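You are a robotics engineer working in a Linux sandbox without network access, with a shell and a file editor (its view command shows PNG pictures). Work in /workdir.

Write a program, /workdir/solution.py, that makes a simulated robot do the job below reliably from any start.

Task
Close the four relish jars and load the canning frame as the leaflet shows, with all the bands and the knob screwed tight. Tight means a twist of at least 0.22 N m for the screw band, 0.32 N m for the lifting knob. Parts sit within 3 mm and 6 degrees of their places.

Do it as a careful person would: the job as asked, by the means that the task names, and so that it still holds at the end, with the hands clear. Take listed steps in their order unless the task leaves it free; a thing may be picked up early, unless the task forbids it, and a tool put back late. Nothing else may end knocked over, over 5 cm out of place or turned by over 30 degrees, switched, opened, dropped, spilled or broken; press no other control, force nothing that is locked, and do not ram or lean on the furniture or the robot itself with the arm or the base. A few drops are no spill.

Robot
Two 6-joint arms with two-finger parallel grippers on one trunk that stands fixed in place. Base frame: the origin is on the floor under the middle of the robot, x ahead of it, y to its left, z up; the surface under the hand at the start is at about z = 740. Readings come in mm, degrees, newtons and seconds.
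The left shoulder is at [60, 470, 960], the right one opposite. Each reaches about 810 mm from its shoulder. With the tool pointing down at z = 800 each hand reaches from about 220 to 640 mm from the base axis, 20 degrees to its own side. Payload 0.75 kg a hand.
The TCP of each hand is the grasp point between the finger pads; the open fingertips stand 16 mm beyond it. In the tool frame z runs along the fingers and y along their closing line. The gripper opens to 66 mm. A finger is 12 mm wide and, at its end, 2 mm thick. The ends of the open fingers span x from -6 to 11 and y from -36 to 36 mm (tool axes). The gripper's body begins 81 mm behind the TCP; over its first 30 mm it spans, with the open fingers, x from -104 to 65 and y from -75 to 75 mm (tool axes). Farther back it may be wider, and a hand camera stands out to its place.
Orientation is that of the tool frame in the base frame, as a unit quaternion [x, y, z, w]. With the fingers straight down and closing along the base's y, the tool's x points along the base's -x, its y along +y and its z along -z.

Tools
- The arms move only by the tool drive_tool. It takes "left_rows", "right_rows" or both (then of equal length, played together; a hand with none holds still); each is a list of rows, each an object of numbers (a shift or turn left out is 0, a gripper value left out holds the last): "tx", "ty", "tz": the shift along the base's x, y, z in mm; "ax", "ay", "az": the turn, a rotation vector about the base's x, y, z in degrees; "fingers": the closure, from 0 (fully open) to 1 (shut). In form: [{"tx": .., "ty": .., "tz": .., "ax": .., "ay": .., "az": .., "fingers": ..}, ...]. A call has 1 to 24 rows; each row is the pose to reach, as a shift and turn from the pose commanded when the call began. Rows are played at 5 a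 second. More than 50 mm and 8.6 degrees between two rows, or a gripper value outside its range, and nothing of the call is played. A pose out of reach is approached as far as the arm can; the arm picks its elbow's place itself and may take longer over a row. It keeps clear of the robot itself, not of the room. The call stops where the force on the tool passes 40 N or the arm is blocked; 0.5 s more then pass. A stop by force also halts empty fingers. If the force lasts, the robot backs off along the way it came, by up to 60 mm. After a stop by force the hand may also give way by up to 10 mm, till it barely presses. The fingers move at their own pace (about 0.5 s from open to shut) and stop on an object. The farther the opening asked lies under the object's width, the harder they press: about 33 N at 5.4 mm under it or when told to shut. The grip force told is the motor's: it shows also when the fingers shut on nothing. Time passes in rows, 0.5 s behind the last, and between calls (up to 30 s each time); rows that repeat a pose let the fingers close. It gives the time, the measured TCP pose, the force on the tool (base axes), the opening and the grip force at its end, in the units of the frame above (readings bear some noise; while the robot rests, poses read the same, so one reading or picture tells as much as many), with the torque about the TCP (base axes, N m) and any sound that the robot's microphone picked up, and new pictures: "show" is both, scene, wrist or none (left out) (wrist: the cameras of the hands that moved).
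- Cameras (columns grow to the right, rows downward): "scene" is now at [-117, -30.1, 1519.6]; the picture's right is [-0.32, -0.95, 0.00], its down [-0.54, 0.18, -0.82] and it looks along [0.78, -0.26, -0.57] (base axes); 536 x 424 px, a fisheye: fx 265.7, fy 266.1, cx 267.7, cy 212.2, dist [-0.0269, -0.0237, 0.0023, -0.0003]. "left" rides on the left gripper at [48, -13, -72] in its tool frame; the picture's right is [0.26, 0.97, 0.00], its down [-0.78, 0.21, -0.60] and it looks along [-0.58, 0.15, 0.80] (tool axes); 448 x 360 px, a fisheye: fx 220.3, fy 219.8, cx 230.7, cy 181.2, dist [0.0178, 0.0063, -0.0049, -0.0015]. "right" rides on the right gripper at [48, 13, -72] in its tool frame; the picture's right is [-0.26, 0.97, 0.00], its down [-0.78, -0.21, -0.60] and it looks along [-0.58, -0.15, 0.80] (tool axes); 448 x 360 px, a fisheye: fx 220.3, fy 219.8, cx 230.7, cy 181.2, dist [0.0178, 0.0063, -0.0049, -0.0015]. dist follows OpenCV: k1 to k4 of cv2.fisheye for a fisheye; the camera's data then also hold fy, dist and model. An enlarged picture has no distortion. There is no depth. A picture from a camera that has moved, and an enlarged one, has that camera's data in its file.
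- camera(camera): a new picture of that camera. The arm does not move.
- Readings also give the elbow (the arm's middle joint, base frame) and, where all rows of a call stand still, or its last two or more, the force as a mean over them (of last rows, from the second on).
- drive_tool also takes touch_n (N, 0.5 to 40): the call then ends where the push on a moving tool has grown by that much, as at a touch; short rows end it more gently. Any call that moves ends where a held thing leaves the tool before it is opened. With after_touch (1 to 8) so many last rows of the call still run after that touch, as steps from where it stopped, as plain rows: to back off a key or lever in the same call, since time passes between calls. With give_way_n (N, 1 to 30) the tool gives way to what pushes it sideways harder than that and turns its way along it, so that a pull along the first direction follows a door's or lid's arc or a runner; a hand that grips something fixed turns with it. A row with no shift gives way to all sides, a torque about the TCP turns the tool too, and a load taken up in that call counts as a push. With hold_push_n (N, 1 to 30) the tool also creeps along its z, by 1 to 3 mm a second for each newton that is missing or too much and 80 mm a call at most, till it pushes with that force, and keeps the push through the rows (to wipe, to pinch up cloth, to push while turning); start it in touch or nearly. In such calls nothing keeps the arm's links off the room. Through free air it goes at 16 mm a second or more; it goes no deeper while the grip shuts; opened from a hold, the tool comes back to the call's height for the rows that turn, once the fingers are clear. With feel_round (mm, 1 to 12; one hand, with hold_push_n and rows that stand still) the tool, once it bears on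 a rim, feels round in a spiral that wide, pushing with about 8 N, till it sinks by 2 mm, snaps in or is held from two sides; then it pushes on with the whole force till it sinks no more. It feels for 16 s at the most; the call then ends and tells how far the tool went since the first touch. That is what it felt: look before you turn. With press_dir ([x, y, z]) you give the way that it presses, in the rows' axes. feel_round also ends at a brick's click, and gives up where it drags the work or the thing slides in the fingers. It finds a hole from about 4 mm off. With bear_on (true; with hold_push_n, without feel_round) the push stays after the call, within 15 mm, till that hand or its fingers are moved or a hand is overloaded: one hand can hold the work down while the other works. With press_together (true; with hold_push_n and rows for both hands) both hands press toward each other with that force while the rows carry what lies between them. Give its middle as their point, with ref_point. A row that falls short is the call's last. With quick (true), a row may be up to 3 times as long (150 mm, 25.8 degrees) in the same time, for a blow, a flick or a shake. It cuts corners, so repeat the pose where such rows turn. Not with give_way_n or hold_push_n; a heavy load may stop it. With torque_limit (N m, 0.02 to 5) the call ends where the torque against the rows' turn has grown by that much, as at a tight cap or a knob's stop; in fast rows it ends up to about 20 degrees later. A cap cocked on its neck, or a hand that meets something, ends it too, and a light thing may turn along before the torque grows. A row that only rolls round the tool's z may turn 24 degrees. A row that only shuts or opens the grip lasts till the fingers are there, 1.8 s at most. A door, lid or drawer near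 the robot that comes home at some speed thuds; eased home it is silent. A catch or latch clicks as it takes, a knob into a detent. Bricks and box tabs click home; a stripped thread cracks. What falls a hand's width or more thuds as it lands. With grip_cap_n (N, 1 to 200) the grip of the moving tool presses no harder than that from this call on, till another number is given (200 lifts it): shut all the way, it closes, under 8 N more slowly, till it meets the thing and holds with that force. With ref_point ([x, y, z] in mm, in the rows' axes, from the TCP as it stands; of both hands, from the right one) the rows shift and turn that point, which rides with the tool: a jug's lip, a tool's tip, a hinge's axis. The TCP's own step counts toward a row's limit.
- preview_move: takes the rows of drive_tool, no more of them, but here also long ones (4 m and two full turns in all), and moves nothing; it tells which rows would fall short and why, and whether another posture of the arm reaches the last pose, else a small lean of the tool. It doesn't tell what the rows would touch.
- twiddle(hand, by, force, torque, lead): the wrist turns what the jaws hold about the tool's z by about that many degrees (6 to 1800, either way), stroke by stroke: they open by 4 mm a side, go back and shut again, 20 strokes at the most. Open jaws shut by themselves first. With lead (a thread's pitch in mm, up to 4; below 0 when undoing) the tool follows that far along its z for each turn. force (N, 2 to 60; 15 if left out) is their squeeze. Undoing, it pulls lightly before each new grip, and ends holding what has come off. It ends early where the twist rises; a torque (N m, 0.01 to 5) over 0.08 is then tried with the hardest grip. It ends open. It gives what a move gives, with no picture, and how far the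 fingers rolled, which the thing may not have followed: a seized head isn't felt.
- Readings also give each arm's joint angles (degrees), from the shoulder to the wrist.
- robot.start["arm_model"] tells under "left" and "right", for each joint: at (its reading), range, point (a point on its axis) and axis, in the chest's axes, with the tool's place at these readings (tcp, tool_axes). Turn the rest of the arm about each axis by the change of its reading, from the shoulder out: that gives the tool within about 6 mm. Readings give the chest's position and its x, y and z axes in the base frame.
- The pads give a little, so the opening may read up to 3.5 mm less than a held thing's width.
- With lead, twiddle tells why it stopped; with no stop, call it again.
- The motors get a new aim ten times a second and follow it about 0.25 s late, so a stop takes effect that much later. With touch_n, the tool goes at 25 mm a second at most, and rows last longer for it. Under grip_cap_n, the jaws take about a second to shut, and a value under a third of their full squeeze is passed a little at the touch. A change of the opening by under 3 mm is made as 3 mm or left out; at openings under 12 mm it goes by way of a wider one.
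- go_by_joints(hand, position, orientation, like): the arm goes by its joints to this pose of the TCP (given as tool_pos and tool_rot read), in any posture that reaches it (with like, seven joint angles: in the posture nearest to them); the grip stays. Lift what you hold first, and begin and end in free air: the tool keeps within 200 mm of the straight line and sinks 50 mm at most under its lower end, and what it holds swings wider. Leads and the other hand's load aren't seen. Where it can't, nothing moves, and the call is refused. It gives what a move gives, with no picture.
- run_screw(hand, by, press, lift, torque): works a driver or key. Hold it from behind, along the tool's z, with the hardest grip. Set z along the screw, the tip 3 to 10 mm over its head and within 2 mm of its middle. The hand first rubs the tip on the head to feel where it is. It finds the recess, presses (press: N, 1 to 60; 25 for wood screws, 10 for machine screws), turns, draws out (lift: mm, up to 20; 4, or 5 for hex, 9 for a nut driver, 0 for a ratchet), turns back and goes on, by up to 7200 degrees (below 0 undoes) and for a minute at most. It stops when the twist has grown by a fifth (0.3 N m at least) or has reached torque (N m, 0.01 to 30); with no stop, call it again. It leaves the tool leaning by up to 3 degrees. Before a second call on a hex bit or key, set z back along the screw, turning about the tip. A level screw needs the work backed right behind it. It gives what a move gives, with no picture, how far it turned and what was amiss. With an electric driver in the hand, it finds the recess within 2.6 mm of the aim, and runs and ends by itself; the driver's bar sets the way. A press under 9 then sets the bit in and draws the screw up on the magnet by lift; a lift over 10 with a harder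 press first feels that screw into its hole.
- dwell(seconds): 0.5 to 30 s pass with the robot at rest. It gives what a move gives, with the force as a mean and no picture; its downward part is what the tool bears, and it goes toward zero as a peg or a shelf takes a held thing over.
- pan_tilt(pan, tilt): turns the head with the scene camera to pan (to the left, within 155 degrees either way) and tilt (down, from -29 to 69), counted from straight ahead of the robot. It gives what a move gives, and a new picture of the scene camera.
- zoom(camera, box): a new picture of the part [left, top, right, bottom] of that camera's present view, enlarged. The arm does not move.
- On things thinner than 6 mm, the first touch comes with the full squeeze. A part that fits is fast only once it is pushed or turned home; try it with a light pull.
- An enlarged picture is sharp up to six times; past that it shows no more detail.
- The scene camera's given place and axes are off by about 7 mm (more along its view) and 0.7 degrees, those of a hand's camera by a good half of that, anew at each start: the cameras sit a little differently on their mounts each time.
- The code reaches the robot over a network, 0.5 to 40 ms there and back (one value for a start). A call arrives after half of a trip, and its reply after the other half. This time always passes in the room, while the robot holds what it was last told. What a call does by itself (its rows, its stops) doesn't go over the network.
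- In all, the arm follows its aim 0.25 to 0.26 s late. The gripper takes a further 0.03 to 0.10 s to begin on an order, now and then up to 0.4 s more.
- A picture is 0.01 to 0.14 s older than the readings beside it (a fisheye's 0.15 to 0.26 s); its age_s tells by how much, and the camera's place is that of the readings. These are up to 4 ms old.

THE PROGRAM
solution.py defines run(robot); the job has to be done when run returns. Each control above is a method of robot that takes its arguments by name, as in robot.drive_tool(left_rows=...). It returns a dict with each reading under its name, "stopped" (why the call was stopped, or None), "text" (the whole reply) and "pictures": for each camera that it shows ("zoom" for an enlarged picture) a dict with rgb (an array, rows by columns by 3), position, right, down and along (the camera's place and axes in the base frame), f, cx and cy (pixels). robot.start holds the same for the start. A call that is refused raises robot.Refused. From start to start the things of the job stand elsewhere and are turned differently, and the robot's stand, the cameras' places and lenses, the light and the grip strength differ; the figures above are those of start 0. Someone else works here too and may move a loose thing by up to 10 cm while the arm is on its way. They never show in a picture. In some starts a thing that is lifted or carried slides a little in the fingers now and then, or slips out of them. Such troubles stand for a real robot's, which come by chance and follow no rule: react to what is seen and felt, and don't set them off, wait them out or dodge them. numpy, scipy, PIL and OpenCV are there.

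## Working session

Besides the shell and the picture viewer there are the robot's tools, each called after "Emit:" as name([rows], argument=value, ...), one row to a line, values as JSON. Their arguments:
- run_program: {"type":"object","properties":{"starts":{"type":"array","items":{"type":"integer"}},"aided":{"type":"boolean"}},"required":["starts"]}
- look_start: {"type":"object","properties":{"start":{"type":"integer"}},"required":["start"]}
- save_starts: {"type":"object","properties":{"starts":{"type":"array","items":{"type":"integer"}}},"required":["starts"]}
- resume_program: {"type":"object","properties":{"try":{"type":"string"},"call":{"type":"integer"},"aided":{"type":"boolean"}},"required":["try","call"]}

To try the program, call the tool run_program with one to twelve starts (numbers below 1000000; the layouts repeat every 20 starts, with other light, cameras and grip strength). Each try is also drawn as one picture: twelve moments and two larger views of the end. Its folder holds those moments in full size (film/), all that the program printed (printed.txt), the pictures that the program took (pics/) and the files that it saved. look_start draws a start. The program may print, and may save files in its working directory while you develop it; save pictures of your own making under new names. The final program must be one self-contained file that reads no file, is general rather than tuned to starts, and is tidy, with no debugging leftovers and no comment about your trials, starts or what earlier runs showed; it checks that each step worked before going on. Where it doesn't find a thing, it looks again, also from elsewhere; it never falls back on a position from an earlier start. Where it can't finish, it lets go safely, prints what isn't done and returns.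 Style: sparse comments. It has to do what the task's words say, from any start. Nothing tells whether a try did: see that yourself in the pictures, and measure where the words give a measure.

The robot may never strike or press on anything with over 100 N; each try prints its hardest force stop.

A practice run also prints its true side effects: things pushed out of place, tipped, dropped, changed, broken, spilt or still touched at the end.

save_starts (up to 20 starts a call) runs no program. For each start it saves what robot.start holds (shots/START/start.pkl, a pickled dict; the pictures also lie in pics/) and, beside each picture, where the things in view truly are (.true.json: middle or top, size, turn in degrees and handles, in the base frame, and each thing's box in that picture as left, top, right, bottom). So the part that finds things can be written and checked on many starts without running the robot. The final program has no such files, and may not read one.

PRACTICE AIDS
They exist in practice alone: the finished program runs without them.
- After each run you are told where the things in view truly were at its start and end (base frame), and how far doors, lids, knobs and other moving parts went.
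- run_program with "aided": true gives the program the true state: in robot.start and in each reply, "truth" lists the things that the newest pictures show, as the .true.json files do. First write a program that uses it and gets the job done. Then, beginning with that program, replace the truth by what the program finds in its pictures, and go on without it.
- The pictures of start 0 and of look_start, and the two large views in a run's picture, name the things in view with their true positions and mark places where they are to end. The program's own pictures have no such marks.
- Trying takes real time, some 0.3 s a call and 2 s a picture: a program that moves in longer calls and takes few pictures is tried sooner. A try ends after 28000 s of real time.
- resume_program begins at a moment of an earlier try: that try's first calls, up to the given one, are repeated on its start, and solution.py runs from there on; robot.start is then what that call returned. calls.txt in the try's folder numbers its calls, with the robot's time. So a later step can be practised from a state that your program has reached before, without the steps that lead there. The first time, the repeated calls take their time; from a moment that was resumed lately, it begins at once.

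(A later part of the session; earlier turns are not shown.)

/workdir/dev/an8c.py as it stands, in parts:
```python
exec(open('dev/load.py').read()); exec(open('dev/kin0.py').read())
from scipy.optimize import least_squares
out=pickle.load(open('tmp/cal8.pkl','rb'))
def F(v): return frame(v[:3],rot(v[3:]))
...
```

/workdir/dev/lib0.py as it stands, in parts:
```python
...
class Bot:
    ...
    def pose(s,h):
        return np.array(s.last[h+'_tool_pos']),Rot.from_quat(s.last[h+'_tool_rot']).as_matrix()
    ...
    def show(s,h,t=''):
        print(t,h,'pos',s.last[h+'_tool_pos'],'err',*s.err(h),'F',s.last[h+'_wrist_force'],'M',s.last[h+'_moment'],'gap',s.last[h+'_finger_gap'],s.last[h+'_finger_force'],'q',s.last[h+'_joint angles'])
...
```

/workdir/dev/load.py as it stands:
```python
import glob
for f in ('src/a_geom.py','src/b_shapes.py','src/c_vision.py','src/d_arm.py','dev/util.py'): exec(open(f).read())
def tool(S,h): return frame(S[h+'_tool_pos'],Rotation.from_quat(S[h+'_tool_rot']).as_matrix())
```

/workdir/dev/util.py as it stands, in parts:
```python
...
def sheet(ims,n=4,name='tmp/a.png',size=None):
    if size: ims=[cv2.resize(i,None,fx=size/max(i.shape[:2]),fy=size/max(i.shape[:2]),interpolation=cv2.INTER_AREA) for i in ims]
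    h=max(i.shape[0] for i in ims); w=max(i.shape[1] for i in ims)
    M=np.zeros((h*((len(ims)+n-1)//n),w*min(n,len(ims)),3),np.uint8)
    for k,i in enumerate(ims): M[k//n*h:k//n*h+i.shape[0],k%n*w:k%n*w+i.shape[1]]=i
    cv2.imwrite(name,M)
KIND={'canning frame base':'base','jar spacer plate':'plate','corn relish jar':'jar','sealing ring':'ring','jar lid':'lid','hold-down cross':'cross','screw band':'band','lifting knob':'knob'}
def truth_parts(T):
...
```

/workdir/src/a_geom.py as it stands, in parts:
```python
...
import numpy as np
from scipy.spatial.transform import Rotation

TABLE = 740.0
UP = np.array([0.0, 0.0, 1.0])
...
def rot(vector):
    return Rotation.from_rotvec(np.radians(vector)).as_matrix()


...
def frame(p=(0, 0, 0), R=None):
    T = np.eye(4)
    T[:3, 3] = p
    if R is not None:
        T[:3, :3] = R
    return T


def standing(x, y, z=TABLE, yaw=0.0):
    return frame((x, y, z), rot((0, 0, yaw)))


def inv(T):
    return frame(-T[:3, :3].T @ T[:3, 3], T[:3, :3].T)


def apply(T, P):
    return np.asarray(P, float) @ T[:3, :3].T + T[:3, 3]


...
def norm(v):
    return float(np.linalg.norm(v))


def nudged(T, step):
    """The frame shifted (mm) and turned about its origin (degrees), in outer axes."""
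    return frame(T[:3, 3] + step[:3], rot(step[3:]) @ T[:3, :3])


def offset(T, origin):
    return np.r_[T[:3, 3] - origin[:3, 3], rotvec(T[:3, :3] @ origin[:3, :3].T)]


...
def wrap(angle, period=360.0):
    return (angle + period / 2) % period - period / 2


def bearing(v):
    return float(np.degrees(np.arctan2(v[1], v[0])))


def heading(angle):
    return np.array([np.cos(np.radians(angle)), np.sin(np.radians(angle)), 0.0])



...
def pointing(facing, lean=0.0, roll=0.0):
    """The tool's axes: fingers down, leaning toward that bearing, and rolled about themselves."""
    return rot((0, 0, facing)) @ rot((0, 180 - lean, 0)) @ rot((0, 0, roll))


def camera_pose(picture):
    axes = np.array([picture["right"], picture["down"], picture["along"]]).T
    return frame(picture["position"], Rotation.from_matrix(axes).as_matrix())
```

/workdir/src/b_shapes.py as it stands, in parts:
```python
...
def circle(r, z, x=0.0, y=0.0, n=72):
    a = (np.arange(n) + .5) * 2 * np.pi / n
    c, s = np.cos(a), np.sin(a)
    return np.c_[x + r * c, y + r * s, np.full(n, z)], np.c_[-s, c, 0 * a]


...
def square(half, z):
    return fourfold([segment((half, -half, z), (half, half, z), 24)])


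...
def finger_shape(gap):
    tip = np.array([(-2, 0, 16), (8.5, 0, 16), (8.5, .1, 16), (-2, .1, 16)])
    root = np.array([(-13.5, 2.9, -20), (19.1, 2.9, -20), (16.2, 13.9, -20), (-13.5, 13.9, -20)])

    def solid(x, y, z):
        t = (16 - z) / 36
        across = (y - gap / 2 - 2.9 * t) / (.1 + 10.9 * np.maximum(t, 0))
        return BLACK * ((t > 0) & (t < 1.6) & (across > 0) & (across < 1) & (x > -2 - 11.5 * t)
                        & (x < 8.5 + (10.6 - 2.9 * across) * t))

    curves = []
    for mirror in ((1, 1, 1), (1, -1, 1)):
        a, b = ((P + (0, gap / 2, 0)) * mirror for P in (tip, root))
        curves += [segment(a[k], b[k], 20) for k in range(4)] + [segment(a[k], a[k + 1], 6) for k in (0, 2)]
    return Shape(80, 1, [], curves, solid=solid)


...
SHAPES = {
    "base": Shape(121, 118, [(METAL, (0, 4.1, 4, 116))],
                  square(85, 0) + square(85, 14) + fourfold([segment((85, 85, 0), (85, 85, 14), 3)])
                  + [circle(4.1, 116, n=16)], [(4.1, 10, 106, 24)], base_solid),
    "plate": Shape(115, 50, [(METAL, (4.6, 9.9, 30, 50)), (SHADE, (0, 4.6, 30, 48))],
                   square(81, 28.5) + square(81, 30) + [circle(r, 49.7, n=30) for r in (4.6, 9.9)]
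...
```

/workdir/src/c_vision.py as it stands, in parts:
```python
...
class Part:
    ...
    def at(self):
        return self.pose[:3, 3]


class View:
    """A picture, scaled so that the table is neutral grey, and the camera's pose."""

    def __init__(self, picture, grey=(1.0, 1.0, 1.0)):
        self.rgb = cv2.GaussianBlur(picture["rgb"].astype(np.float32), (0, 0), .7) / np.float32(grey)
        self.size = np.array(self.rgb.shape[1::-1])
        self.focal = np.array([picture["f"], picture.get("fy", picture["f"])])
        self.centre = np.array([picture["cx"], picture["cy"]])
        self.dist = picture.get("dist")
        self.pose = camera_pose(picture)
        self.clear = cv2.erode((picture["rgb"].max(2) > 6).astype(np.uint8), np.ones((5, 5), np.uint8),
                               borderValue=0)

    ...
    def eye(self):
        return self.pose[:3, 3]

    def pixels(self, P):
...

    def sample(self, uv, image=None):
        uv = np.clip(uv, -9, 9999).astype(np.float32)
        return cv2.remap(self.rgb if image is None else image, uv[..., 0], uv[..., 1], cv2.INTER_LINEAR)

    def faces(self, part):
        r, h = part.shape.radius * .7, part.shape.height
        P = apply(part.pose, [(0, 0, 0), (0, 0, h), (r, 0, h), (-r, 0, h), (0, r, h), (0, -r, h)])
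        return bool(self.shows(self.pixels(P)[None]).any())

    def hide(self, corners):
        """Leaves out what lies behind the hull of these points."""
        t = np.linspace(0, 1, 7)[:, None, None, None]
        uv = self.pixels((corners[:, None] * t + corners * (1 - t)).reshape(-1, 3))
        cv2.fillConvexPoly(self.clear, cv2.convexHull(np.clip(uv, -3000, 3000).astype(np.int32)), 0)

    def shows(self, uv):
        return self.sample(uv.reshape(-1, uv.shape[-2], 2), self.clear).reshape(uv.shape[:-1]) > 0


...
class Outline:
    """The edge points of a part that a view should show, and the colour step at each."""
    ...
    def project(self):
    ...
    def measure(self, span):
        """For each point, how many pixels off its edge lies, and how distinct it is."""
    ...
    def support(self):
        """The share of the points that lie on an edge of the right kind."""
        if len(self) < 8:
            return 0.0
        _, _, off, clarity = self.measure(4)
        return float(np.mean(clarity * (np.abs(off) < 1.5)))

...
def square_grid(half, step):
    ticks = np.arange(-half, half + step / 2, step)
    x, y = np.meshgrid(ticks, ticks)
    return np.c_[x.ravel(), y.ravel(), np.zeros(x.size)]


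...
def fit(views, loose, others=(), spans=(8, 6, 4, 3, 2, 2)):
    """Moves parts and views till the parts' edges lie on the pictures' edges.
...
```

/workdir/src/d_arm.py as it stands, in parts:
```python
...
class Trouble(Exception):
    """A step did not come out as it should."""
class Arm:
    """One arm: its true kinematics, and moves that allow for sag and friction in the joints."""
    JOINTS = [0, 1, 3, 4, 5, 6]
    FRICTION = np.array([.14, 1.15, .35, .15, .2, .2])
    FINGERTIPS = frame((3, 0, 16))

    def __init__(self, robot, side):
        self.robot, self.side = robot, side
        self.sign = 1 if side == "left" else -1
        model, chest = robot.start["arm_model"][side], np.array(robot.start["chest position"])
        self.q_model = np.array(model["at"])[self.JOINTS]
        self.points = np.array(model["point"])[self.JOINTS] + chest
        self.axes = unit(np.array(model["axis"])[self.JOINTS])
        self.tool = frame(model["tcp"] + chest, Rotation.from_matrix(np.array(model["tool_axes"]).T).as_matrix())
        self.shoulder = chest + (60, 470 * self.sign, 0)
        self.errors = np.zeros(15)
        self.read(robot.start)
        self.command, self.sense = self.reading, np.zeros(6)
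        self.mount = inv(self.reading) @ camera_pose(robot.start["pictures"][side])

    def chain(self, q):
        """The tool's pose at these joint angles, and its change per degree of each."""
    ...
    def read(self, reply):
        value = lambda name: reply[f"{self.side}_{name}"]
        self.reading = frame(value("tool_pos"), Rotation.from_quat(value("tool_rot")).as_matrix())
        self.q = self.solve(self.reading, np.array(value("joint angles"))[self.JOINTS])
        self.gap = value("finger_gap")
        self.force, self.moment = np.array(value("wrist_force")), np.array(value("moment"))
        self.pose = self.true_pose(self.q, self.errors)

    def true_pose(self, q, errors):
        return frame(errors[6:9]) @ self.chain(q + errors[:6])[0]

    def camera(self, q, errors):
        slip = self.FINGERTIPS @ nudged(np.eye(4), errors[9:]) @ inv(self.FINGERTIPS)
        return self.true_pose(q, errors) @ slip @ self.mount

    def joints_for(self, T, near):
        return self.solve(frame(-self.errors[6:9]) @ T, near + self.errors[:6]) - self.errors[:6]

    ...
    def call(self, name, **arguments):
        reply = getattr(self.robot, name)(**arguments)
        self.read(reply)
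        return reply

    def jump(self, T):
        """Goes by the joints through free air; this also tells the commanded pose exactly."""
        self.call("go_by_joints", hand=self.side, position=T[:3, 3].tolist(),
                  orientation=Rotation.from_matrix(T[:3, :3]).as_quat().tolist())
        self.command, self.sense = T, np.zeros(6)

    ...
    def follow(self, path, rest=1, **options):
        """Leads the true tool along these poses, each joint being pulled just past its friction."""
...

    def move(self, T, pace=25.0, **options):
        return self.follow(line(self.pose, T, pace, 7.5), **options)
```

View /workdir/tmp/a.png

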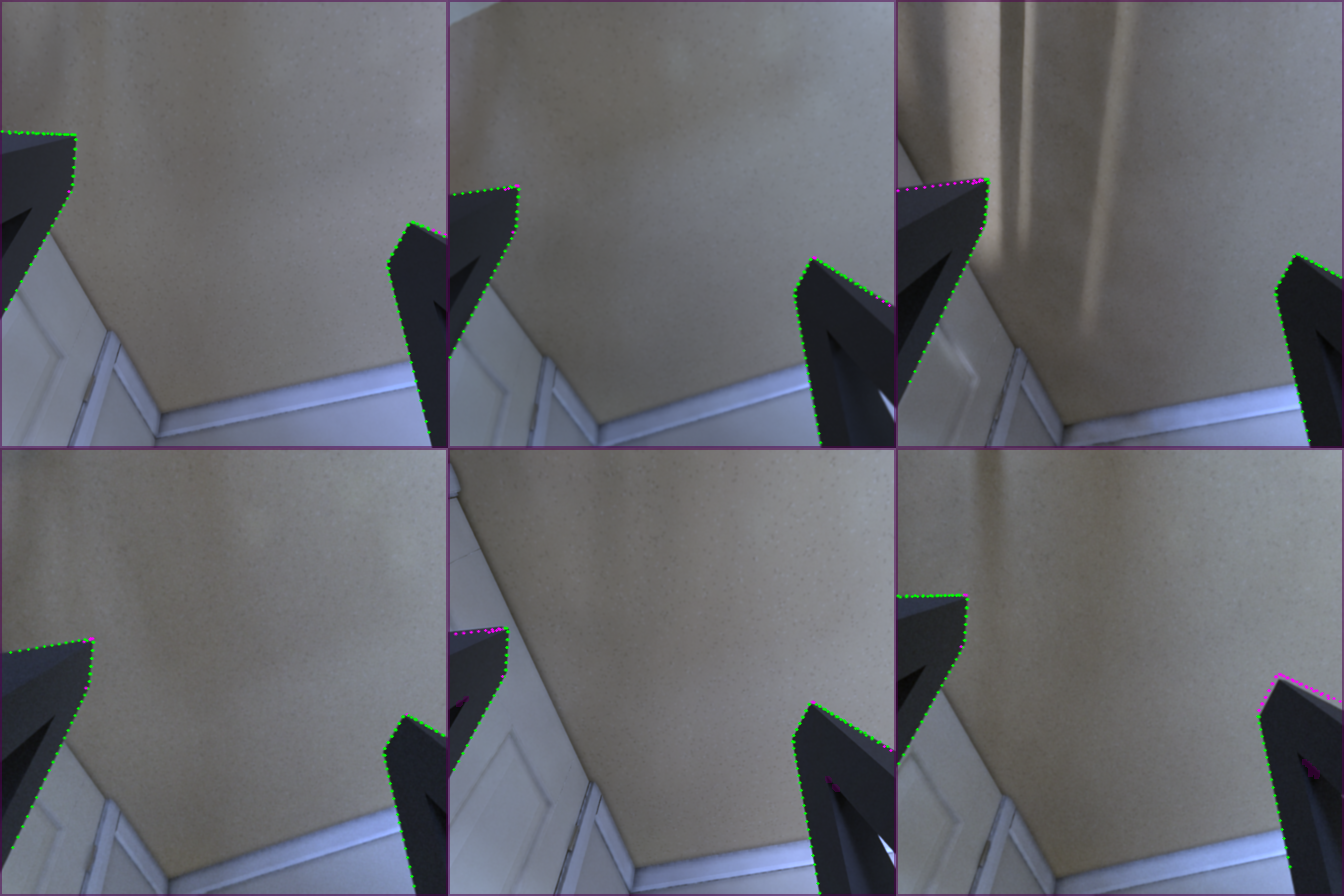

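```bash
cd /workdir && python - <<'E'
s=open('src/d_arm.py').read()
s=s.replace('''        self.mount = inv(self.reading) @ camera_pose(robot.start["pictures"][side])
''','''        self.lens = View(robot.start["pictures"][side])
        self.mount = inv(self.reading) @ self.lens.pose
        self.grey, self.held, self.grip, self.opening = None, None, None, 66.0
        self.expected, self.spread = np.zeros(15), np.r_[[2.5] * 6, 3, 3, 2, 4, 4, 4, .45, .45, .45]
''')
s=s.replace('''    def camera(self, q, errors):
        slip = self.FINGERTIPS @ nudged(np.eye(4), errors[9:]) @ inv(self.FINGERTIPS)
        return self.true_pose(q, errors) @ slip @ self.mount
''','''    def camera(self, q, mount, errors):
        slip = nudged(self.FINGERTIPS, errors[9:]) @ inv(self.FINGERTIPS)
        return self.true_pose(q, errors) @ slip @ mount

    def picture(self, point=None, radius=0.0):
        """The hand camera's whole view, or an enlargement of what lies round a point."""
        if point is None:
            picture = self.call("camera", camera=self.side)["pictures"][self.side]
        else:
            self.lens.pose = self.camera(self.q, self.mount, self.errors)
            picture = self.call("zoom", camera=self.side, box=self.lens.box(point, radius))["pictures"]["zoom"]
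        view = View(picture, self.grey)
        view.owner, view.q, view.mount = self, self.q, inv(self.reading) @ view.pose
        view.pose = self.camera(view.q, view.mount, self.errors)
        return view

    def hide_fingers(self, view):
        for side in (1, -1):
            view.hide(apply(self.pose, (self.FINGER + (0, self.gap / 2, 0)) * (1, side, 1)))
        return view

    def find_fingers(self):
        """Learns how the camera sits on the hand from where the open fingers show."""
        view = self.picture(apply(self.pose, (3, 0, 12)), 46)
        view.rgb /= np.percentile(view.rgb, 75, axis=(0, 1)).astype(np.float32)
        view.pose = inv(self.FINGERTIPS) @ view.mount
        fingers = Part("fingers", np.eye(4), finger_shape(66))
        for half, step, width in ((13.5, 1.5, 5), (3, .75, 2.5)):
            shifts = np.vstack([square_grid(half, step) + z * UP for z in np.arange(-half, half + .1, step)])
            fingers.pose = frame(fingers.at + shifts[Outline(view, fingers).scores(shifts, width).argmax()])
        outlines, _ = fit([view], {fingers: (np.eye(4), (5, 5, 5, .2, .2, .2))}, spans=(5, 4, 3, 3, 2, 2))
        if not outlines or outlines[0].support() < .45:
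            return False
        self.errors[9:12] = self.expected[9:12] = -fingers.at
        self.spread[9:12] = .4, .4, .5
        return True
''')
s=s.replace('''    FINGERTIPS = frame((3, 0, 16))
''','''    FINGERTIPS = frame((0, 0, 16))
    FINGER = np.array([(-2.8, -.7, 16.8), (9.3, -.7, 16.8), (9.3, 1.2, 16.8), (-2.8, 1.2, 16.8),
                       (-28, 2, -55), (29, 2, -45), (26, 24, -45), (-28, 26, -55)])
''')
open('src/d_arm.py','w').write(s)
s=open('src/b_shapes.py').read()
s=s.replace('''    tip = np.array([(-2, 0, 16), (8.5, 0, 16), (8.5, .1, 16), (-2, .1, 16)])
    root = np.array([(-13.5, 2.9, -20), (19.1, 2.9, -20), (16.2, 13.9, -20), (-13.5, 13.9, -20)])
''','''    """Both fingers, with the origin between their tips."""
    tip = np.array([(-2, 0, 0), (8.5, 0, 0), (8.5, .1, 0), (-2, .1, 0)])
    root = np.array([(-13.5, 2.9, -36), (19.1, 2.9, -36), (16.2, 13.9, -36), (-13.5, 13.9, -36)])
''').replace("t = (16 - z) / 36","t = -z / 36")
open('src/b_shapes.py','w').write(s)
s=open('src/c_vision.py').read()
s=s.replace('''    def __init__(self, picture, grey=(1.0, 1.0, 1.0)):
        self.rgb = cv2.GaussianBlur(picture["rgb"].astype(np.float32), (0, 0), .7) / np.float32(grey)
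''','''    def __init__(self, picture, grey=None):
        self.rgb = cv2.GaussianBlur(picture["rgb"].astype(np.float32), (0, 0), .7)
        if grey is not None:
            self.rgb /= np.float32(grey)
''')
s=s.replace('''    def sample(self, uv''','''    def box(self, point, radius):
        half = int(np.clip(radius / norm(point - self.eye) * self.focal[0], 30, 150))
        middle = np.clip(self.pixels(np.array(point, float)), half, self.size - half).astype(int)
        return [*(middle - half).tolist(), *(middle + half).tolist()]

    def sample(self, uv''')
open('src/c_vision.py','w').write(s)
s=open('src/a_geom.py').read()
s=s.replace("from scipy.spatial","from scipy.optimize import least_squares\nfrom scipy.spatial")
open('src/a_geom.py','w').write(s)
E
cat > src/e_bench.py <<'E'


# ---------------------------------------------------------------- the cameras' picture of the table

FLAT = (.05, .05, .05)


class Head:
    """The scene camera."""

    def __init__(self, robot):
        self.robot, self.grey, self.lens = robot, None, None
        self.errors, self.expected, self.spread = np.zeros(6), np.zeros(6), np.array([7, 7, 7, .7, .7, .7])

    def face_table(self):
        self.lens = View(self.robot.pan_tilt(pan=0, tilt=50)["pictures"]["scene"])

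    def camera(self, q, mount, errors):
        return nudged(mount, errors)

    def picture(self, point, radius):
        self.reply = self.robot.zoom(camera="scene", box=self.lens.box(point, radius))
        view = View(self.reply["pictures"]["zoom"], self.grey)
        view.owner, view.q, view.mount = self, None, view.pose
        view.pose = self.camera(None, view.mount, self.errors)
        return view


def table_grey(view):
    spots = square_grid(400, 10) * (.3, 1, 0) + (540, 0, TABLE)
    uv = view.pixels(spots)[None]
    colours = view.sample(uv)[0][view.shows(uv)[0]]
    tint = np.ptp(colours, axis=1) / colours.max(1)
    return np.median(colours[tint <= np.median(tint)], 0)


def tune(views, covariance):
    """Sets the errors of the cameras' owners so that they explain where the views were taken from."""
    owners = list({v.owner: None for v in views})
    cuts = np.cumsum([len(o.errors) for o in owners])[:-1]
    wobble = np.concatenate([(.5, .5, .5, .15, .15, .15) if v.q is not None else (.1, .1, .1, .03, .03, .03)
                             for v in views])
    whiten = np.linalg.inv(np.linalg.cholesky(covariance + np.diag(wobble ** 2)))
    expected, spread = (np.concatenate(x) for x in zip(*[(o.expected, o.spread) for o in owners]))

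    def misses(x):
        errors = dict(zip(owners, np.split(x, cuts)))
        off = np.concatenate([offset(v.pose, v.owner.camera(v.q, v.mount, errors[v.owner])) for v in views])
        return np.r_[whiten @ off, (x - expected) / spread]

    best = least_squares(misses, np.concatenate([o.errors for o in owners]), loss="soft_l1", f_scale=2,
                         diff_step=None, max_nfev=12)
    for owner, errors in zip(owners, np.split(best.x, cuts)):
        owner.errors = errors


def align(view, parts, pivot, turns, half):
    """Lays a view whose pose is only roughly known on the parts; gives the share of edges that agree."""
    start = view.pose
    near = [p for p in parts if view.faces(p) and norm(p.at - view.eye) < 430]
    outlines = [o for o in (Outline(view, p, parts) for p in near) if len(o) > 8]
    if len(outlines) < 2:
        return 0.0
    shifts, best = square_grid(half, 2.5), (-1, start)
    for turn in turns:
        view.pose = nudged(frame(pivot), np.array([0, 0, 0, 0, 0, turn])) @ frame(-pivot) @ start
        scores = sum(o.scores(shifts, 2.5) * len(o) ** .5 for o in outlines)
        if scores.max() > best[0]:
            best = scores.max(), frame(-shifts[scores.argmax()]) @ view.pose
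    view.pose = best[1]
    copies = [Part(p.kind, p.pose) for p in near]
    loose = {p: (p.pose, (1.2, 1.2, .3 + 1.5 * (p.kind == "ring"), .1, .1, 1)) for p in copies}
    outlines, _ = fit([view], {**loose, view: (start, (12, 12, 8, 5, 5, 5))}, spans=(9, 8, 6, 4, 3, 3, 2, 2))
    return float(np.mean([o.support() for o in outlines])) if outlines else 0.0


class Bench:
    CALIBRATION = [(480, 28, 0), (420, 42, -70), (560, 38, 50), (400, 14, 100), (570, 16, -40), (500, 30, 170)]

    def __init__(self, robot):
        self.robot = robot
        self.left, self.right = self.arms = Arm(robot, "left"), Arm(robot, "right")
        self.head, self.parts = Head(robot), []

    def of(self, kind):
        return [p for p in self.parts if p.kind == kind]

    def park(self, arm):
        arm.jump(frame((200, 700 * arm.sign, 1050), pointing(58 * arm.sign)))

    def calibrate(self, tiles):
        """Learns from the parts on the table where the hands and cameras truly are."""
        views = list(tiles)
        for arm in self.arms:
            own = []
            arm.jump(frame((420, 380 * arm.sign, 1020), pointing(-14 * arm.sign)))
            for reach, turn, roll in self.CALIBRATION:
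                facing = -turn * arm.sign
                place = arm.shoulder * (1, 1, 0) + reach * heading(facing) + (950 if reach < 540 else 925) * UP
                arm.move(frame(place, pointing(facing, max(0, reach - 540) / 3, roll * arm.sign)), 40)
                view = arm.hide_fingers(arm.picture())
                if arm.grey is None:
                    arm.grey = table_grey(view)
                    view.rgb /= np.float32(arm.grey)
                search = ((-1.5, 0, 1.5), 15) if own else (np.arange(-8, 9, 2), 40)
                share = align(view, self.parts, arm.at, *search)
                note("align", arm.side, round(share, 2), offset(view.pose, arm.camera(view.q, view.mount, arm.errors)))
                if share > .6:
                    own.append(view)
                    tune(own, np.diag(np.tile(np.square((2, 2, 1.5, .5, .5, .5)), len(own))))
            if len(own) < 3:
                raise Trouble(f"the {arm.side} hand's camera could not be matched with the table")
            arm.move(frame((420, 380 * arm.sign, 1020), pointing(-14 * arm.sign)), 40)
            self.park(arm)
            views += own
        loose = {v: (v.pose, (40, 40, 40, 10, 10, 10)) for v in views}
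        loose.update({p: (p.pose, (30, 30, 3, 8, 8, .1) if p.kind == "ring" else (30, 30, *FLAT, 20))
                      for p in self.parts})
        _, covariance = fit(views, loose, spans=(4, 3, 3, 2))
        n = 6 * len(views)
        tune(views, covariance[:n, :n])
        for view in views:
            loose[view] = view.owner.camera(view.q, view.mount, view.owner.errors), (.5, .5, .5, .15, .15, .15)
        fit(views, loose, spans=(3, 2))
        for view in views:
            note("res", offset(view.pose, loose[view][0]))
E
cat > dev/devlib.py <<'E'


import pickle, os, time, base64
np.set_printoptions(precision=2,suppress=True,linewidth=200)
KIND={'canning frame base':'base','jar spacer plate':'plate','corn relish jar':'jar','sealing ring':'ring','jar lid':'lid','hold-down cross':'cross','screw band':'band','lifting knob':'knob'}
class Spy:
    def __init__(s,r): s.r=r; s.n=0; s.start=r.start; s.Refused=r.Refused; s.last=r.start; s.truth=r.start.get('truth')
    def __getattr__(s,name):
        f=getattr(s.r,name)
        def g(**k):
            rep=f(**k); s.n+=1; s.last=rep
            if rep.get('truth'): s.truth=rep['truth']
            return rep
        return g
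SPY=[None]
def note(*a): print(f'[{SPY[0].n}]',*[round(x,2) if isinstance(x,float) else x for x in a])
def truth_parts(T):
    out=[]
    for t in T:
        k=KIND[t['name']]; c=t['centre']; z=c[2]-t['size'][2]/2
        if abs(z-740)<1: z=740
        p=Part(k,standing(c[0],c[1],z,t['yaw']+(45 if k=='cross' else 0))); p.tilt=t['tilt']; out.append(p)
    return out
def tr(kind): return [(t['centre'],t['yaw'],t['tilt']) for t in SPY[0].truth if KIND[t['name']]==kind]
def draw(view,outlines,name):
    im=np.clip(view.rgb*110,0,255).astype(np.uint8)[...,::-1].copy()
    im[view.clear==0]=im[view.clear==0]//4*3+np.uint8([30,0,30])
    for o in outlines:
        if not len(o) or o.view is not view: continue
        P,uv,n,g=o.project(); _,_,off,cl=o.measure(4)
        for p,f,c in zip(uv,off,cl):
            cv2.circle(im,(int(p[0]*16),int(p[1]*16)),14,(0,255,0) if abs(f)<1.5 and c>.3 else (255,0,255),-1,cv2.LINE_AA,4)
    cv2.putText(im,f'{SPY[0].n} {name}',(4,14),0,.5,(0,255,255),1)
    os.makedirs('dbg',exist_ok=True); cv2.imwrite(f'dbg/{SPY[0].n:04d}_{name}.jpg',im,[cv2.IMWRITE_JPEG_QUALITY,92])
def state(a): return f'at {a.at} F {a.force} M {a.moment} gap {a.gap} sag {offset(a.reading,a.command)[:3]}'
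def checkpoint(b,tag):
    robot=b.robot
    for o in (b,b.left,b.right,b.head): o.robot=None
    for p in b.parts: p.shape=None
    def plain(o): return {k:v for k,v in o.__dict__.items() if k not in('lens','held','reply')}
    d=dict(arms=[plain(a) for a in b.arms],held=[b.parts.index(a.held) if a.held else None for a in b.arms],head=plain(b.head),
           parts=[dict(p.__dict__) for p in b.parts],n=robot.n,lens=[{**o.lens.__dict__,'rgb':None,'clear':None} for o in (b.left,b.right,b.head)],extra=getattr(b,'extra',{}))
    pickle.dump(d,open(f'ck_{tag}.pkl','wb'))
    for o in (b,b.left,b.right,b.head): o.robot=robot
    for p in b.parts: p.shape=SHAPES[p.kind]
    note('checkpoint',tag)
def restore(robot,blob,cls):
    d=pickle.loads(base64.b64decode(blob)); b=cls.__new__(cls); b.robot=robot; robot.n=d['n']; b.extra=d['extra']
    def new(c,x): o=c.__new__(c); o.__dict__.update(x); return o
    b.left,b.right=b.arms=tuple(new(Arm,x) for x in d['arms']); b.head=new(Head,d['head']); b.parts=[new(Part,x) for x in d['parts']]
    for p in b.parts: p.shape=SHAPES[p.kind]
    for o,l in zip((b.left,b.right,b.head),d['lens']): o.robot=robot; o.lens=new(View,l)
    for a,h in zip(b.arms,d['held']): a.held=None if h is None else b.parts[h]
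    return b
def aided_setup(robot):
    b=Bench(robot)
    for a in b.arms: b.park(a); note('fingers',a.find_fingers(),a.errors[9:12])
    b.head.face_table(); b.head.grey=table_grey(b.head.lens); tiles=[]
    for y in (420,140,-140,-420):
        tiles.append(b.head.picture(np.array([520,y,750.]),230))
        for p in truth_parts(robot.truth):
            if all(norm(p.at-q.at)>2 for q in b.parts): b.parts.append(p)
    for v in tiles:
        sh=square_grid(25,2.); O=[Outline(v,p,b.parts) for p in b.parts if v.faces(p)]
        v.pose=frame(-sh[sum(o.scores(sh,2.) for o in O if len(o)>8).argmax()])@v.pose
        fit([v],{v:(v.mount,(7,7,7,.7,.7,.7)),**{p:(p.pose,(.4,.4,.2,.1,.1,.5)) for p in b.parts}})
    t0=[p.at.copy() for p in b.parts]
    b.calibrate(tiles)
    for a in b.arms: note(a.side,a.errors)
    for p,t in zip(b.parts,t0): note(p.kind,t,p.at-t)
    return b
E
cat > dev/e6.py <<'E'
def run(robot):
    robot=SPY[0]=Spy(robot)
    b=aided_setup(robot); checkpoint(b,'cal')
E
cat > mk.sh <<'E'
#!/bin/bash
# mk.sh EXPERIMENT [checkpoint.pkl]
cd /workdir
cat src/[a-f]_*.py dev/devlib.py > solution.py
if [ -n "$2" ]; then echo "BLOB='$(base64 -w0 $2)'" >> solution.py; python -c "import pickle;print('call',pickle.load(open('$2','rb'))['n'])"; fi
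cat dev/$1.py >> solution.py
python -m py_compile solution.py
E
chmod +x mk.sh; ./mk.sh e6
```

```text
(no output)
```

Emit:
run_program(starts=[2], aided=true)

```text
start 2: the program crashed; ended at 3 s after 2 calls; force stops 0; side effects: none; picture: runs/010_start2/film.png
truly, at the start (base frame, mm): canning frame base middle [556.0, -20.0, 799.0], turned -95.0 degrees; jar spacer plate middle [578.0, 177.0, 765.0], turned -83.0 degrees; corn relish jar middle [726.0, 340.0, 778.0], turned 140.0 degrees; sealing ring middle [430.0, 224.0, 742.0], turned -100.0 degrees; jar lid middle [406.0, -493.0, 746.0], turned -99.0 degrees; corn relish jar middle [494.0, 443.0, 778.0], turned 149.0 degrees; sealing ring middle [425.0, 87.0, 750.0], turned -90.0 degrees; jar lid middle [526.0, -505.0, 746.0], turned 17.0 degrees; corn relish jar middle [603.0, 322.0, 778.0], turned -8.0 degrees; sealing ring middle [425.0, 9.0, 750.0], turned -90.0 degrees; jar lid middle [439.0, -377.0, 746.0], turned 67.0 degrees; corn relish jar middle [417.0, 334.0, 778.0], turned -170.0 degrees; sealing ring middle [423.0, -65.0, 750.0], turned -84.0 degrees; jar lid middle [490.0, -254.0, 746.0], turned 4.0 degrees; hold-down cross middle [630.0, -230.0, 749.0], turned -90.0 degrees; screw band middle [403.0, -171.0, 749.0], turned -19.0 degrees
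truly, at the end (base frame, mm): canning frame base middle [556.0, -20.0, 799.0], turned -95.0 degrees; jar spacer plate middle [578.0, 177.0, 765.0], turned -83.0 degrees; corn relish jar middle [726.0, 340.0, 778.0], turned 140.0 degrees; sealing ring middle [430.0, 224.0, 742.0], turned -100.0 degrees; jar lid middle [406.0, -493.0, 746.0], turned -99.0 degrees; corn relish jar middle [494.0, 443.0, 778.0], turned 149.0 degrees; sealing ring middle [425.0, 87.0, 750.0], turned -90.0 degrees; jar lid middle [526.0, -505.0, 746.0], turned 17.0 degrees; corn relish jar middle [603.0, 322.0, 778.0], turned -8.0 degrees; sealing ring middle [425.0, 9.0, 750.0], turned -90.0 degrees; jar lid middle [439.0, -377.0, 746.0], turned 67.0 degrees; corn relish jar middle [417.0, 334.0, 778.0], turned -170.0 degrees; sealing ring middle [423.0, -65.0, 750.0], turned -84.0 degrees; jar lid middle [490.0, -254.0, 746.0], turned 4.0 degrees; hold-down cross middle [630.0, -230.0, 749.0], turned -90.0 degrees; screw band middle [403.0, -171.0, 749.0], turned -19.0 degrees
Traceback (most recent call last):
  File "solution.py", line 787, in run
    b=aided_setup(robot); checkpoint(b,'cal')
  File "solution.py", line 770, in aided_setup
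    for a in b.arms: b.park(a); note('fingers',a.find_fingers(),a.errors[9:12])
                                               ~~~~~~~~~~~~~~^^
  File "solution.py", line 520, in find_fingers
    view = self.picture(apply(self.pose, (3, 0, 12)), 46)
  File "solution.py", line 507, in picture
    picture = self.call("zoom", camera=self.side, box=self.lens.box(point, radius))["pictures"]["zoom"]
              ~~~~~~~~~^^^^^^^^^^^^^^^^^^^^^^^^^^^^^^^^^^^^^^^^^^^^^^^^^^^^^^^^^^^^
  File "solution.py", line 550, in call
    self.read(reply)
    ~~~~~~~~~^^^^^^^
  File "solution.py", line 488, in read
    self.reading = frame(value("tool_pos"), Rotation.from_quat(value("tool_rot")).as_matrix())
                         ~~~~~^^^^^^^^^^^^
  File "solution.py", line 487, in <lambda>
    value = lambda name: reply[f"{self.side}_{name}"]
                         ~~~~~^^^^^^^^^^^^^^^^^^^^^^^
KeyError: 'left_tool_pos'
```

```bash
cd /workdir && d=$(ls -d runs/* | tail -1); echo $d; cat $d/printed.txt; tail -3 $d/calls.txt | cut -c1-200
```

```text
runs/010_start2
Traceback (most recent call last):
  File "solution.py", line 787, in run
    b=aided_setup(robot); checkpoint(b,'cal')
  File "solution.py", line 770, in aided_setup
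    for a in b.arms: b.park(a); note('fingers',a.find_fingers(),a.errors[9:12])
                                               ~~~~~~~~~~~~~~^^
  File "solution.py", line 520, in find_fingers
    view = self.picture(apply(self.pose, (3, 0, 12)), 46)
  File "solution.py", line 507, in picture
    picture = self.call("zoom", camera=self.side, box=self.lens.box(point, radius))["pictures"]["zoom"]
              ~~~~~~~~~^^^^^^^^^^^^^^^^^^^^^^^^^^^^^^^^^^^^^^^^^^^^^^^^^^^^^^^^^^^^
  File "solution.py", line 550, in call
    self.read(reply)
    ~~~~~~~~~^^^^^^^
  File "solution.py", line 488, in read
    self.reading = frame(value("tool_pos"), Rotation.from_quat(value("tool_rot")).as_matrix())
                         ~~~~~^^^^^^^^^^^^
  File "solution.py", line 487, in <lambda>
    value = lambda name: reply[f"{self.side}_{name}"]
                         ~~~~~^^^^^^^^^^^^^^^^^^^^^^^
KeyError: 'left_tool_pos'
1 3.1 s go_by_joints
2 3.1 s zoom
```

```bash
cd /workdir && python - <<'E'
s=open('src/d_arm.py').read()
s=s.replace('self.call("camera", camera=self.side)','self.robot.camera(camera=self.side)').replace('self.call("zoom", camera=self.side,','self.robot.zoom(camera=self.side,')
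open('src/d_arm.py','w').write(s)
E
./mk.sh e6
cat > last.sh <<'E'
#!/bin/bash
d=$(ls -d /workdir/runs/* | tail -1); echo $d; cat $d/printed.txt | cut -c1-${1:-220}
E
chmod +x last.sh
```

```text
(no output)
```

Emit:
run_program(starts=[2], aided=true)

```text
start 2: the program crashed; ended at 33 s after 22 calls; force stops 0; side effects: none; picture: runs/011_start2/film.png
truly, at the start (base frame, mm): canning frame base middle [556.0, -20.0, 799.0], turned -95.0 degrees; jar spacer plate middle [578.0, 177.0, 765.0], turned -83.0 degrees; corn relish jar middle [726.0, 340.0, 778.0], turned 140.0 degrees; sealing ring middle [430.0, 224.0, 742.0], turned -100.0 degrees; jar lid middle [406.0, -493.0, 746.0], turned -99.0 degrees; corn relish jar middle [494.0, 443.0, 778.0], turned 149.0 degrees; sealing ring middle [425.0, 87.0, 750.0], turned -90.0 degrees; jar lid middle [526.0, -505.0, 746.0], turned 17.0 degrees; corn relish jar middle [603.0, 322.0, 778.0], turned -8.0 degrees; sealing ring middle [425.0, 9.0, 750.0], turned -90.0 degrees; jar lid middle [439.0, -377.0, 746.0], turned 67.0 degrees; corn relish jar middle [417.0, 334.0, 778.0], turned -170.0 degrees; sealing ring middle [423.0, -65.0, 750.0], turned -84.0 degrees; jar lid middle [490.0, -254.0, 746.0], turned 4.0 degrees; hold-down cross middle [630.0, -230.0, 749.0], turned -90.0 degrees; screw band middle [403.0, -171.0, 749.0], turned -19.0 degrees
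truly, at the end (base frame, mm): canning frame base middle [556.0, -20.0, 799.0], turned -95.0 degrees; jar spacer plate middle [578.0, 177.0, 765.0], turned -83.0 degrees; corn relish jar middle [726.0, 340.0, 778.0], turned 140.0 degrees; jar lid middle [406.0, -493.0, 746.0], turned -99.0 degrees; corn relish jar middle [494.0, 443.0, 778.0], turned 149.0 degrees; jar lid middle [526.0, -505.0, 746.0], turned 17.0 degrees; corn relish jar middle [603.0, 322.0, 778.0], turned -8.0 degrees; jar lid middle [439.0, -377.0, 746.0], turned 67.0 degrees; corn relish jar middle [417.0, 334.0, 778.0], turned -170.0 degrees; jar lid middle [490.0, -254.0, 746.0], turned 4.0 degrees; hold-down cross middle [630.0, -230.0, 749.0], turned -90.0 degrees; screw band middle [403.0, -171.0, 749.0], turned -19.0 degrees; screw band middle [583.0, -341.0, 749.0], turned -93.0 degrees; screw band middle [682.0, -349.0, 749.0], turned -107.0 degrees; screw band middle [681.0, -440.0, 749.0], turned -159.0 degrees; lifting knob middle [507.0, -189.0, 752.0], turned -8.0 degrees
[2] fingers True [-8.71 -1.08  3.71]
[4] fingers True [-1.92 -3.48  1.63]
[12] align left 0.96 [ 0.36  0.54  2.36 -1.01  0.34 -0.38]
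[14] align left 0.94 [-0.14 -1.71  0.43  0.05  0.32 -0.07]
[16] align left 0.93 [ 1.42  1.63 -1.11 -0.59 -0.08 -0.06]
[18] align left 0.92 [-0.12 -1.93 -0.04  0.2  -0.26 -0.14]
[20] align left 0.9 [-3.16  0.06  0.81  0.31 -0.32 -0.3 ]
Traceback (most recent call last):
  File "solution.py", line 787, in run
    b=aided_setup(robot); checkpoint(b,'cal')
  File "solution.py", line 781, in aided_setup
    b.calibrate(tiles)
    ~~~~~~~~~~~^^^^^^^
  File "solution.py", line 687, in calibrate
    arm.move(frame(place, pointing(facing, max(0, reach - 540) / 3, roll * arm.sign)), 40)
    ~~~~~~~~^^^^^^^^^^^^^^^^^^^^^^^^^^^^^^^^^^^^^^^^^^^^^^^^^^^^^^^^^^^^^^^^^^^^^^^^^^^^^^
  File "solution.py", line 587, in move
    return self.follow(line(self.pose, T, pace, 7.5), **options)
           ~~~~~~~~~~~^^^^^^^^^^^^^^^^^^^^^^^^^^^^^^^^^^^^^^^^^^
  File "solution.py", line 584, in follow
    return self.drive(commands + commands[-1:] * rest, **options)
           ~~~~~~~~~~^^^^^^^^^^^^^^^^^^^^^^^^^^^^^^^^^^^^^^^^^^^^
  File "solution.py", line 573, in drive
    raise Trouble(reply["stopped"] or "a pose is out of reach")
<run_path>.Trouble: a pose is out of reach
```

```bash
cd /workdir && ./last.sh | head -40
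```

```text
/workdir/runs/011_start2
[2] fingers True [-8.71 -1.08  3.71]
[4] fingers True [-1.92 -3.48  1.63]
[12] align left 0.96 [ 0.36  0.54  2.36 -1.01  0.34 -0.38]
[14] align left 0.94 [-0.14 -1.71  0.43  0.05  0.32 -0.07]
[16] align left 0.93 [ 1.42  1.63 -1.11 -0.59 -0.08 -0.06]
[18] align left 0.92 [-0.12 -1.93 -0.04  0.2  -0.26 -0.14]
[20] align left 0.9 [-3.16  0.06  0.81  0.31 -0.32 -0.3 ]
Traceback (most recent call last):
  File "solution.py", line 787, in run
    b=aided_setup(robot); checkpoint(b,'cal')
  File "solution.py", line 781, in aided_setup
    b.calibrate(tiles)
    ~~~~~~~~~~~^^^^^^^
  File "solution.py", line 687, in calibrate
    arm.move(frame(place, pointing(facing, max(0, reach - 540) / 3, roll * arm.sign)), 40)
    ~~~~~~~~^^^^^^^^^^^^^^^^^^^^^^^^^^^^^^^^^^^^^^^^^^^^^^^^^^^^^^^^^^^^^^^^^^^^^^^^^^^^^^
  File "solution.py", line 587, in move
    return self.follow(line(self.pose, T, pace, 7.5), **options)
           ~~~~~~~~~~~^^^^^^^^^^^^^^^^^^^^^^^^^^^^^^^^^^^^^^^^^^
  File "solution.py", line 584, in follow
    return self.drive(commands + commands[-1:] * rest, **options)
           ~~~~~~~~~~^^^^^^^^^^^^^^^^^^^^^^^^^^^^^^^^^^^^^^^^^^^^
  File "solution.py", line 573, in drive
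    raise Trouble(reply["stopped"] or "a pose is out of reach")
<run_path>.Trouble: a pose is out of reach
```

```bash
cd /workdir && python - <<'E'
exec(open('dev/load.py').read())
S=pickle.load(open('shots/2/start.pkl','rb')); print(S['arm_model']['left']['range'])
ims=[]
for s in (2,8,17):
    L=pickle.load(open(f'runs/008_start{s}/log.pkl','rb'))
    F=[l for l in L if l['tag']=='fing']
    ims.append(F[4]['rep']['pictures']['zoom']['rgb'][...,::-1].copy())
ims+=[cv2.imread(f) for f in sorted(glob.glob('runs/011_start2/pics/*zoom*.png'))[:2]]
sheet(ims,5,size=380); print(sorted(os.listdir('runs/011_start2/pics'))[:8])
E
```

```text
[[-175.0, 175.0], [-104.0, 70.0], [0.0, 0.0], [2.0, 178.0], [-175.0, 175.0], [-105.0, 126.0], [-175.0, 175.0]]
['000_left.json', '000_left.png', '000_right.json', '000_right.png', '000_scene.json', '000_scene.png', '002_zoom.json', '002_zoom.png']
```

View /workdir/tmp/a.png

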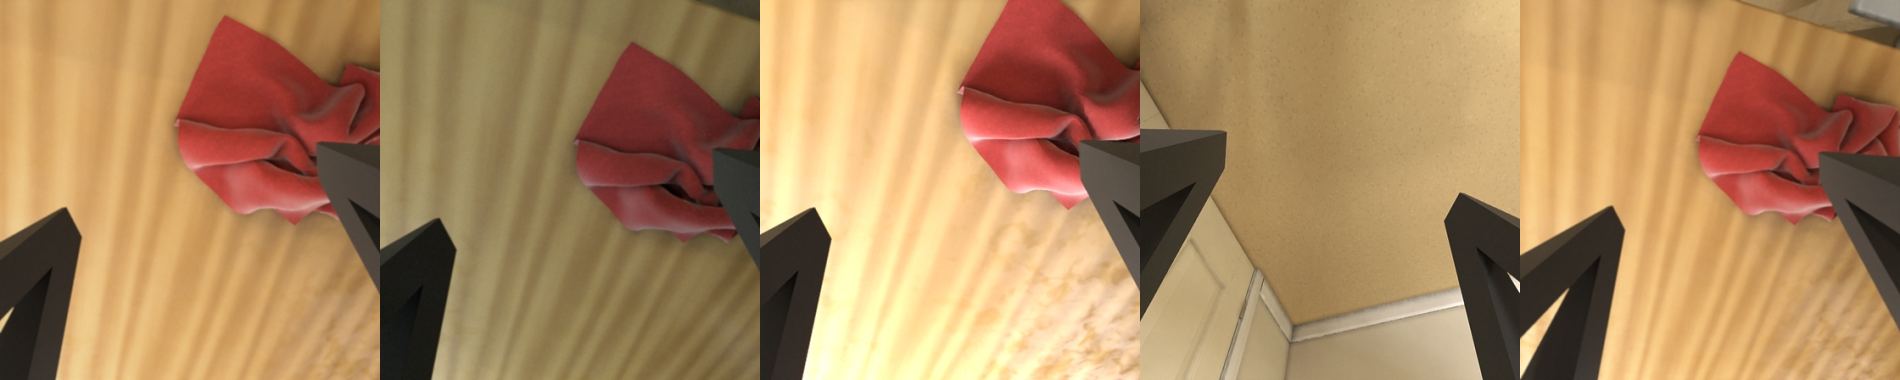

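```bash
cd /workdir && python - <<'E'
s=open('src/d_arm.py').read()
i=s.index('    def hide_fingers'); j=s.index('    def joints_for')
s=s[:i]+'''    def hide_fingers(self, view, gap):
        hand = self.true_pose(view.q, self.errors)
        for side in (1, -1):
            view.hide(apply(hand, (self.FINGER + (0, gap / 2, 0)) * (1, side, 1)))
        return view

    def find_fingers(self, views):
        """Learns how the camera sits on the hand from where the open fingers show."""
        for view in views:
            view.rgb = view.rgb.mean(2, keepdims=True).repeat(3, 2) / np.float32(np.percentile(view.rgb, 75))
            view.pose = inv(self.FINGERTIPS) @ view.mount
        fingers = Part("fingers", np.eye(4), finger_shape(66))
        for half, step, width in ((15, 1.5, 5), (3, .75, 2.5)):
            shifts = np.vstack([square_grid(half, step) + z * UP for z in np.arange(-half, half + .1, step)])
            scores = sum(Outline(view, fingers).scores(shifts, width) for view in views)
            fingers.pose = frame(fingers.at + shifts[scores.argmax()])
        outlines, _ = fit(views, {fingers: (np.eye(4), (5, 5, 5, .05, .05, .05))}, spans=(5, 4, 3, 3, 2, 2))
        note("fingers", -fingers.at, [round(o.support(), 2) for o in outlines])
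        if outlines and max(o.support() for o in outlines) > .45:
            self.errors[9:12] = self.expected[9:12] = -fingers.at
            self.spread[9:12] = .4, .4, .5

'''+s[j:]
i=s.index('    def move(')
s=s[:i]+'''    def posture(self, T):
        """The elbow-up joint angles for a true pose."""
        wrist = apply(T, (0, 0, -200)) - self.shoulder
        waist = bearing(wrist) - bearing(self.tool[:3, 3] - self.shoulder) + self.q_model[0]
        q = np.array([waist, 35, 65, 0, 60, 0])
        q[5] = offset(inv(self.chain(q)[0]) @ T, np.eye(4))[5]
        q = self.joints_for(T, q)
        q[5] = wrap(q[5])
        return q

    def path(self, start, end, pace):
        """A straight line on which the wrist rolls the way its joint allows."""
        rolls = self.posture(start)[5], self.posture(end)[5]
        a, b = (T @ frame(R=rot((0, 0, -roll))) for T, roll in zip((start, end), rolls))
        way = offset(b, a)
        n = int(max(1, np.ceil(norm(way[:3]) / pace), np.ceil(np.hypot(norm(way[3:]), rolls[1] - rolls[0]) / 7.5)))
        return [nudged(a, way * t) @ frame(R=rot((0, 0, rolls[0] + t * (rolls[1] - rolls[0]))))
                for t in np.arange(1, n + 1) / n]

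    def move(self, T, pace=25.0, **options):
        return self.follow(self.path(self.pose, T, pace), **options)
'''
open('src/d_arm.py','w').write(s)
s=open('src/e_bench.py').read()
i=s.index('        for arm in self.arms:\n            own'); j=s.index('        loose = {v: (v.pose, (40')
s=s[:i]+'''        for arm in self.arms:
            views += self.look_round(arm)
'''+s[j:]
s=s.replace('''    def calibrate(self''','''    def look_round(self, arm):
        pictures, fingers, matched = [], [], []
        ready = frame((420, 380 * arm.sign, 1020), pointing(-14 * arm.sign))
        arm.jump(ready)
        for k, (reach, turn, roll) in enumerate(self.CALIBRATION):
            facing = -turn * arm.sign
            place = arm.shoulder * (1, 1, 0) + reach * heading(facing) + (950 if reach < 540 else 925) * UP
            arm.move(frame(place, pointing(facing, max(0, reach - 540) / 3, roll * arm.sign)), 40, fingers=0)
            pictures.append(arm.picture())
            if k % 2:
                fingers.append(arm.picture(apply(arm.pose, (3, 0, 12)), 46))
        arm.move(ready, 40)
        self.park(arm)
        arm.find_fingers(fingers)
        for view in pictures:
            view.pose = arm.camera(view.q, view.mount, arm.errors)
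            arm.hide_fingers(view, 66)
        arm.grey = np.median([table_grey(view) for view in pictures], 0)
        for view in pictures:
            view.rgb /= np.float32(arm.grey)
            view.pose = arm.camera(view.q, view.mount, arm.errors)
            search = ((-1.5, 0, 1.5), 15) if matched else (np.arange(-8, 9, 2), 40)
            share = align(view, self.parts, arm.true_pose(view.q, arm.errors)[:3, 3], *search)
            note("align", arm.side, round(share, 2), offset(view.pose, arm.camera(view.q, view.mount, arm.errors)))
            if share > .6:
                matched.append(view)
                tune(matched, np.diag(np.tile(np.square((2, 2, 1.5, .5, .5, .5)), len(matched))))
        if len(matched) < 3:
            raise Trouble(f"the {arm.side} hand's camera could not be matched with the table")
        return matched

    def calibrate(self''')
s=s.replace("(480, 28, 0), (420, 42, -70), (560, 38, 50), (400, 14, 100), (570, 16, -40), (500, 30, 170)","(480, 28, 0), (420, 42, -70), (570, 16, -30), (560, 38, 40), (400, 14, 90), (500, 30, 150)")
open('src/e_bench.py','w').write(s)
s=open('dev/devlib.py').read()
s=s.replace("b.park(a); note('fingers',a.find_fingers(),a.errors[9:12])","b.park(a)")
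open('dev/devlib.py','w').write(s)
E
./mk.sh e6
```

```text
(no output)
```

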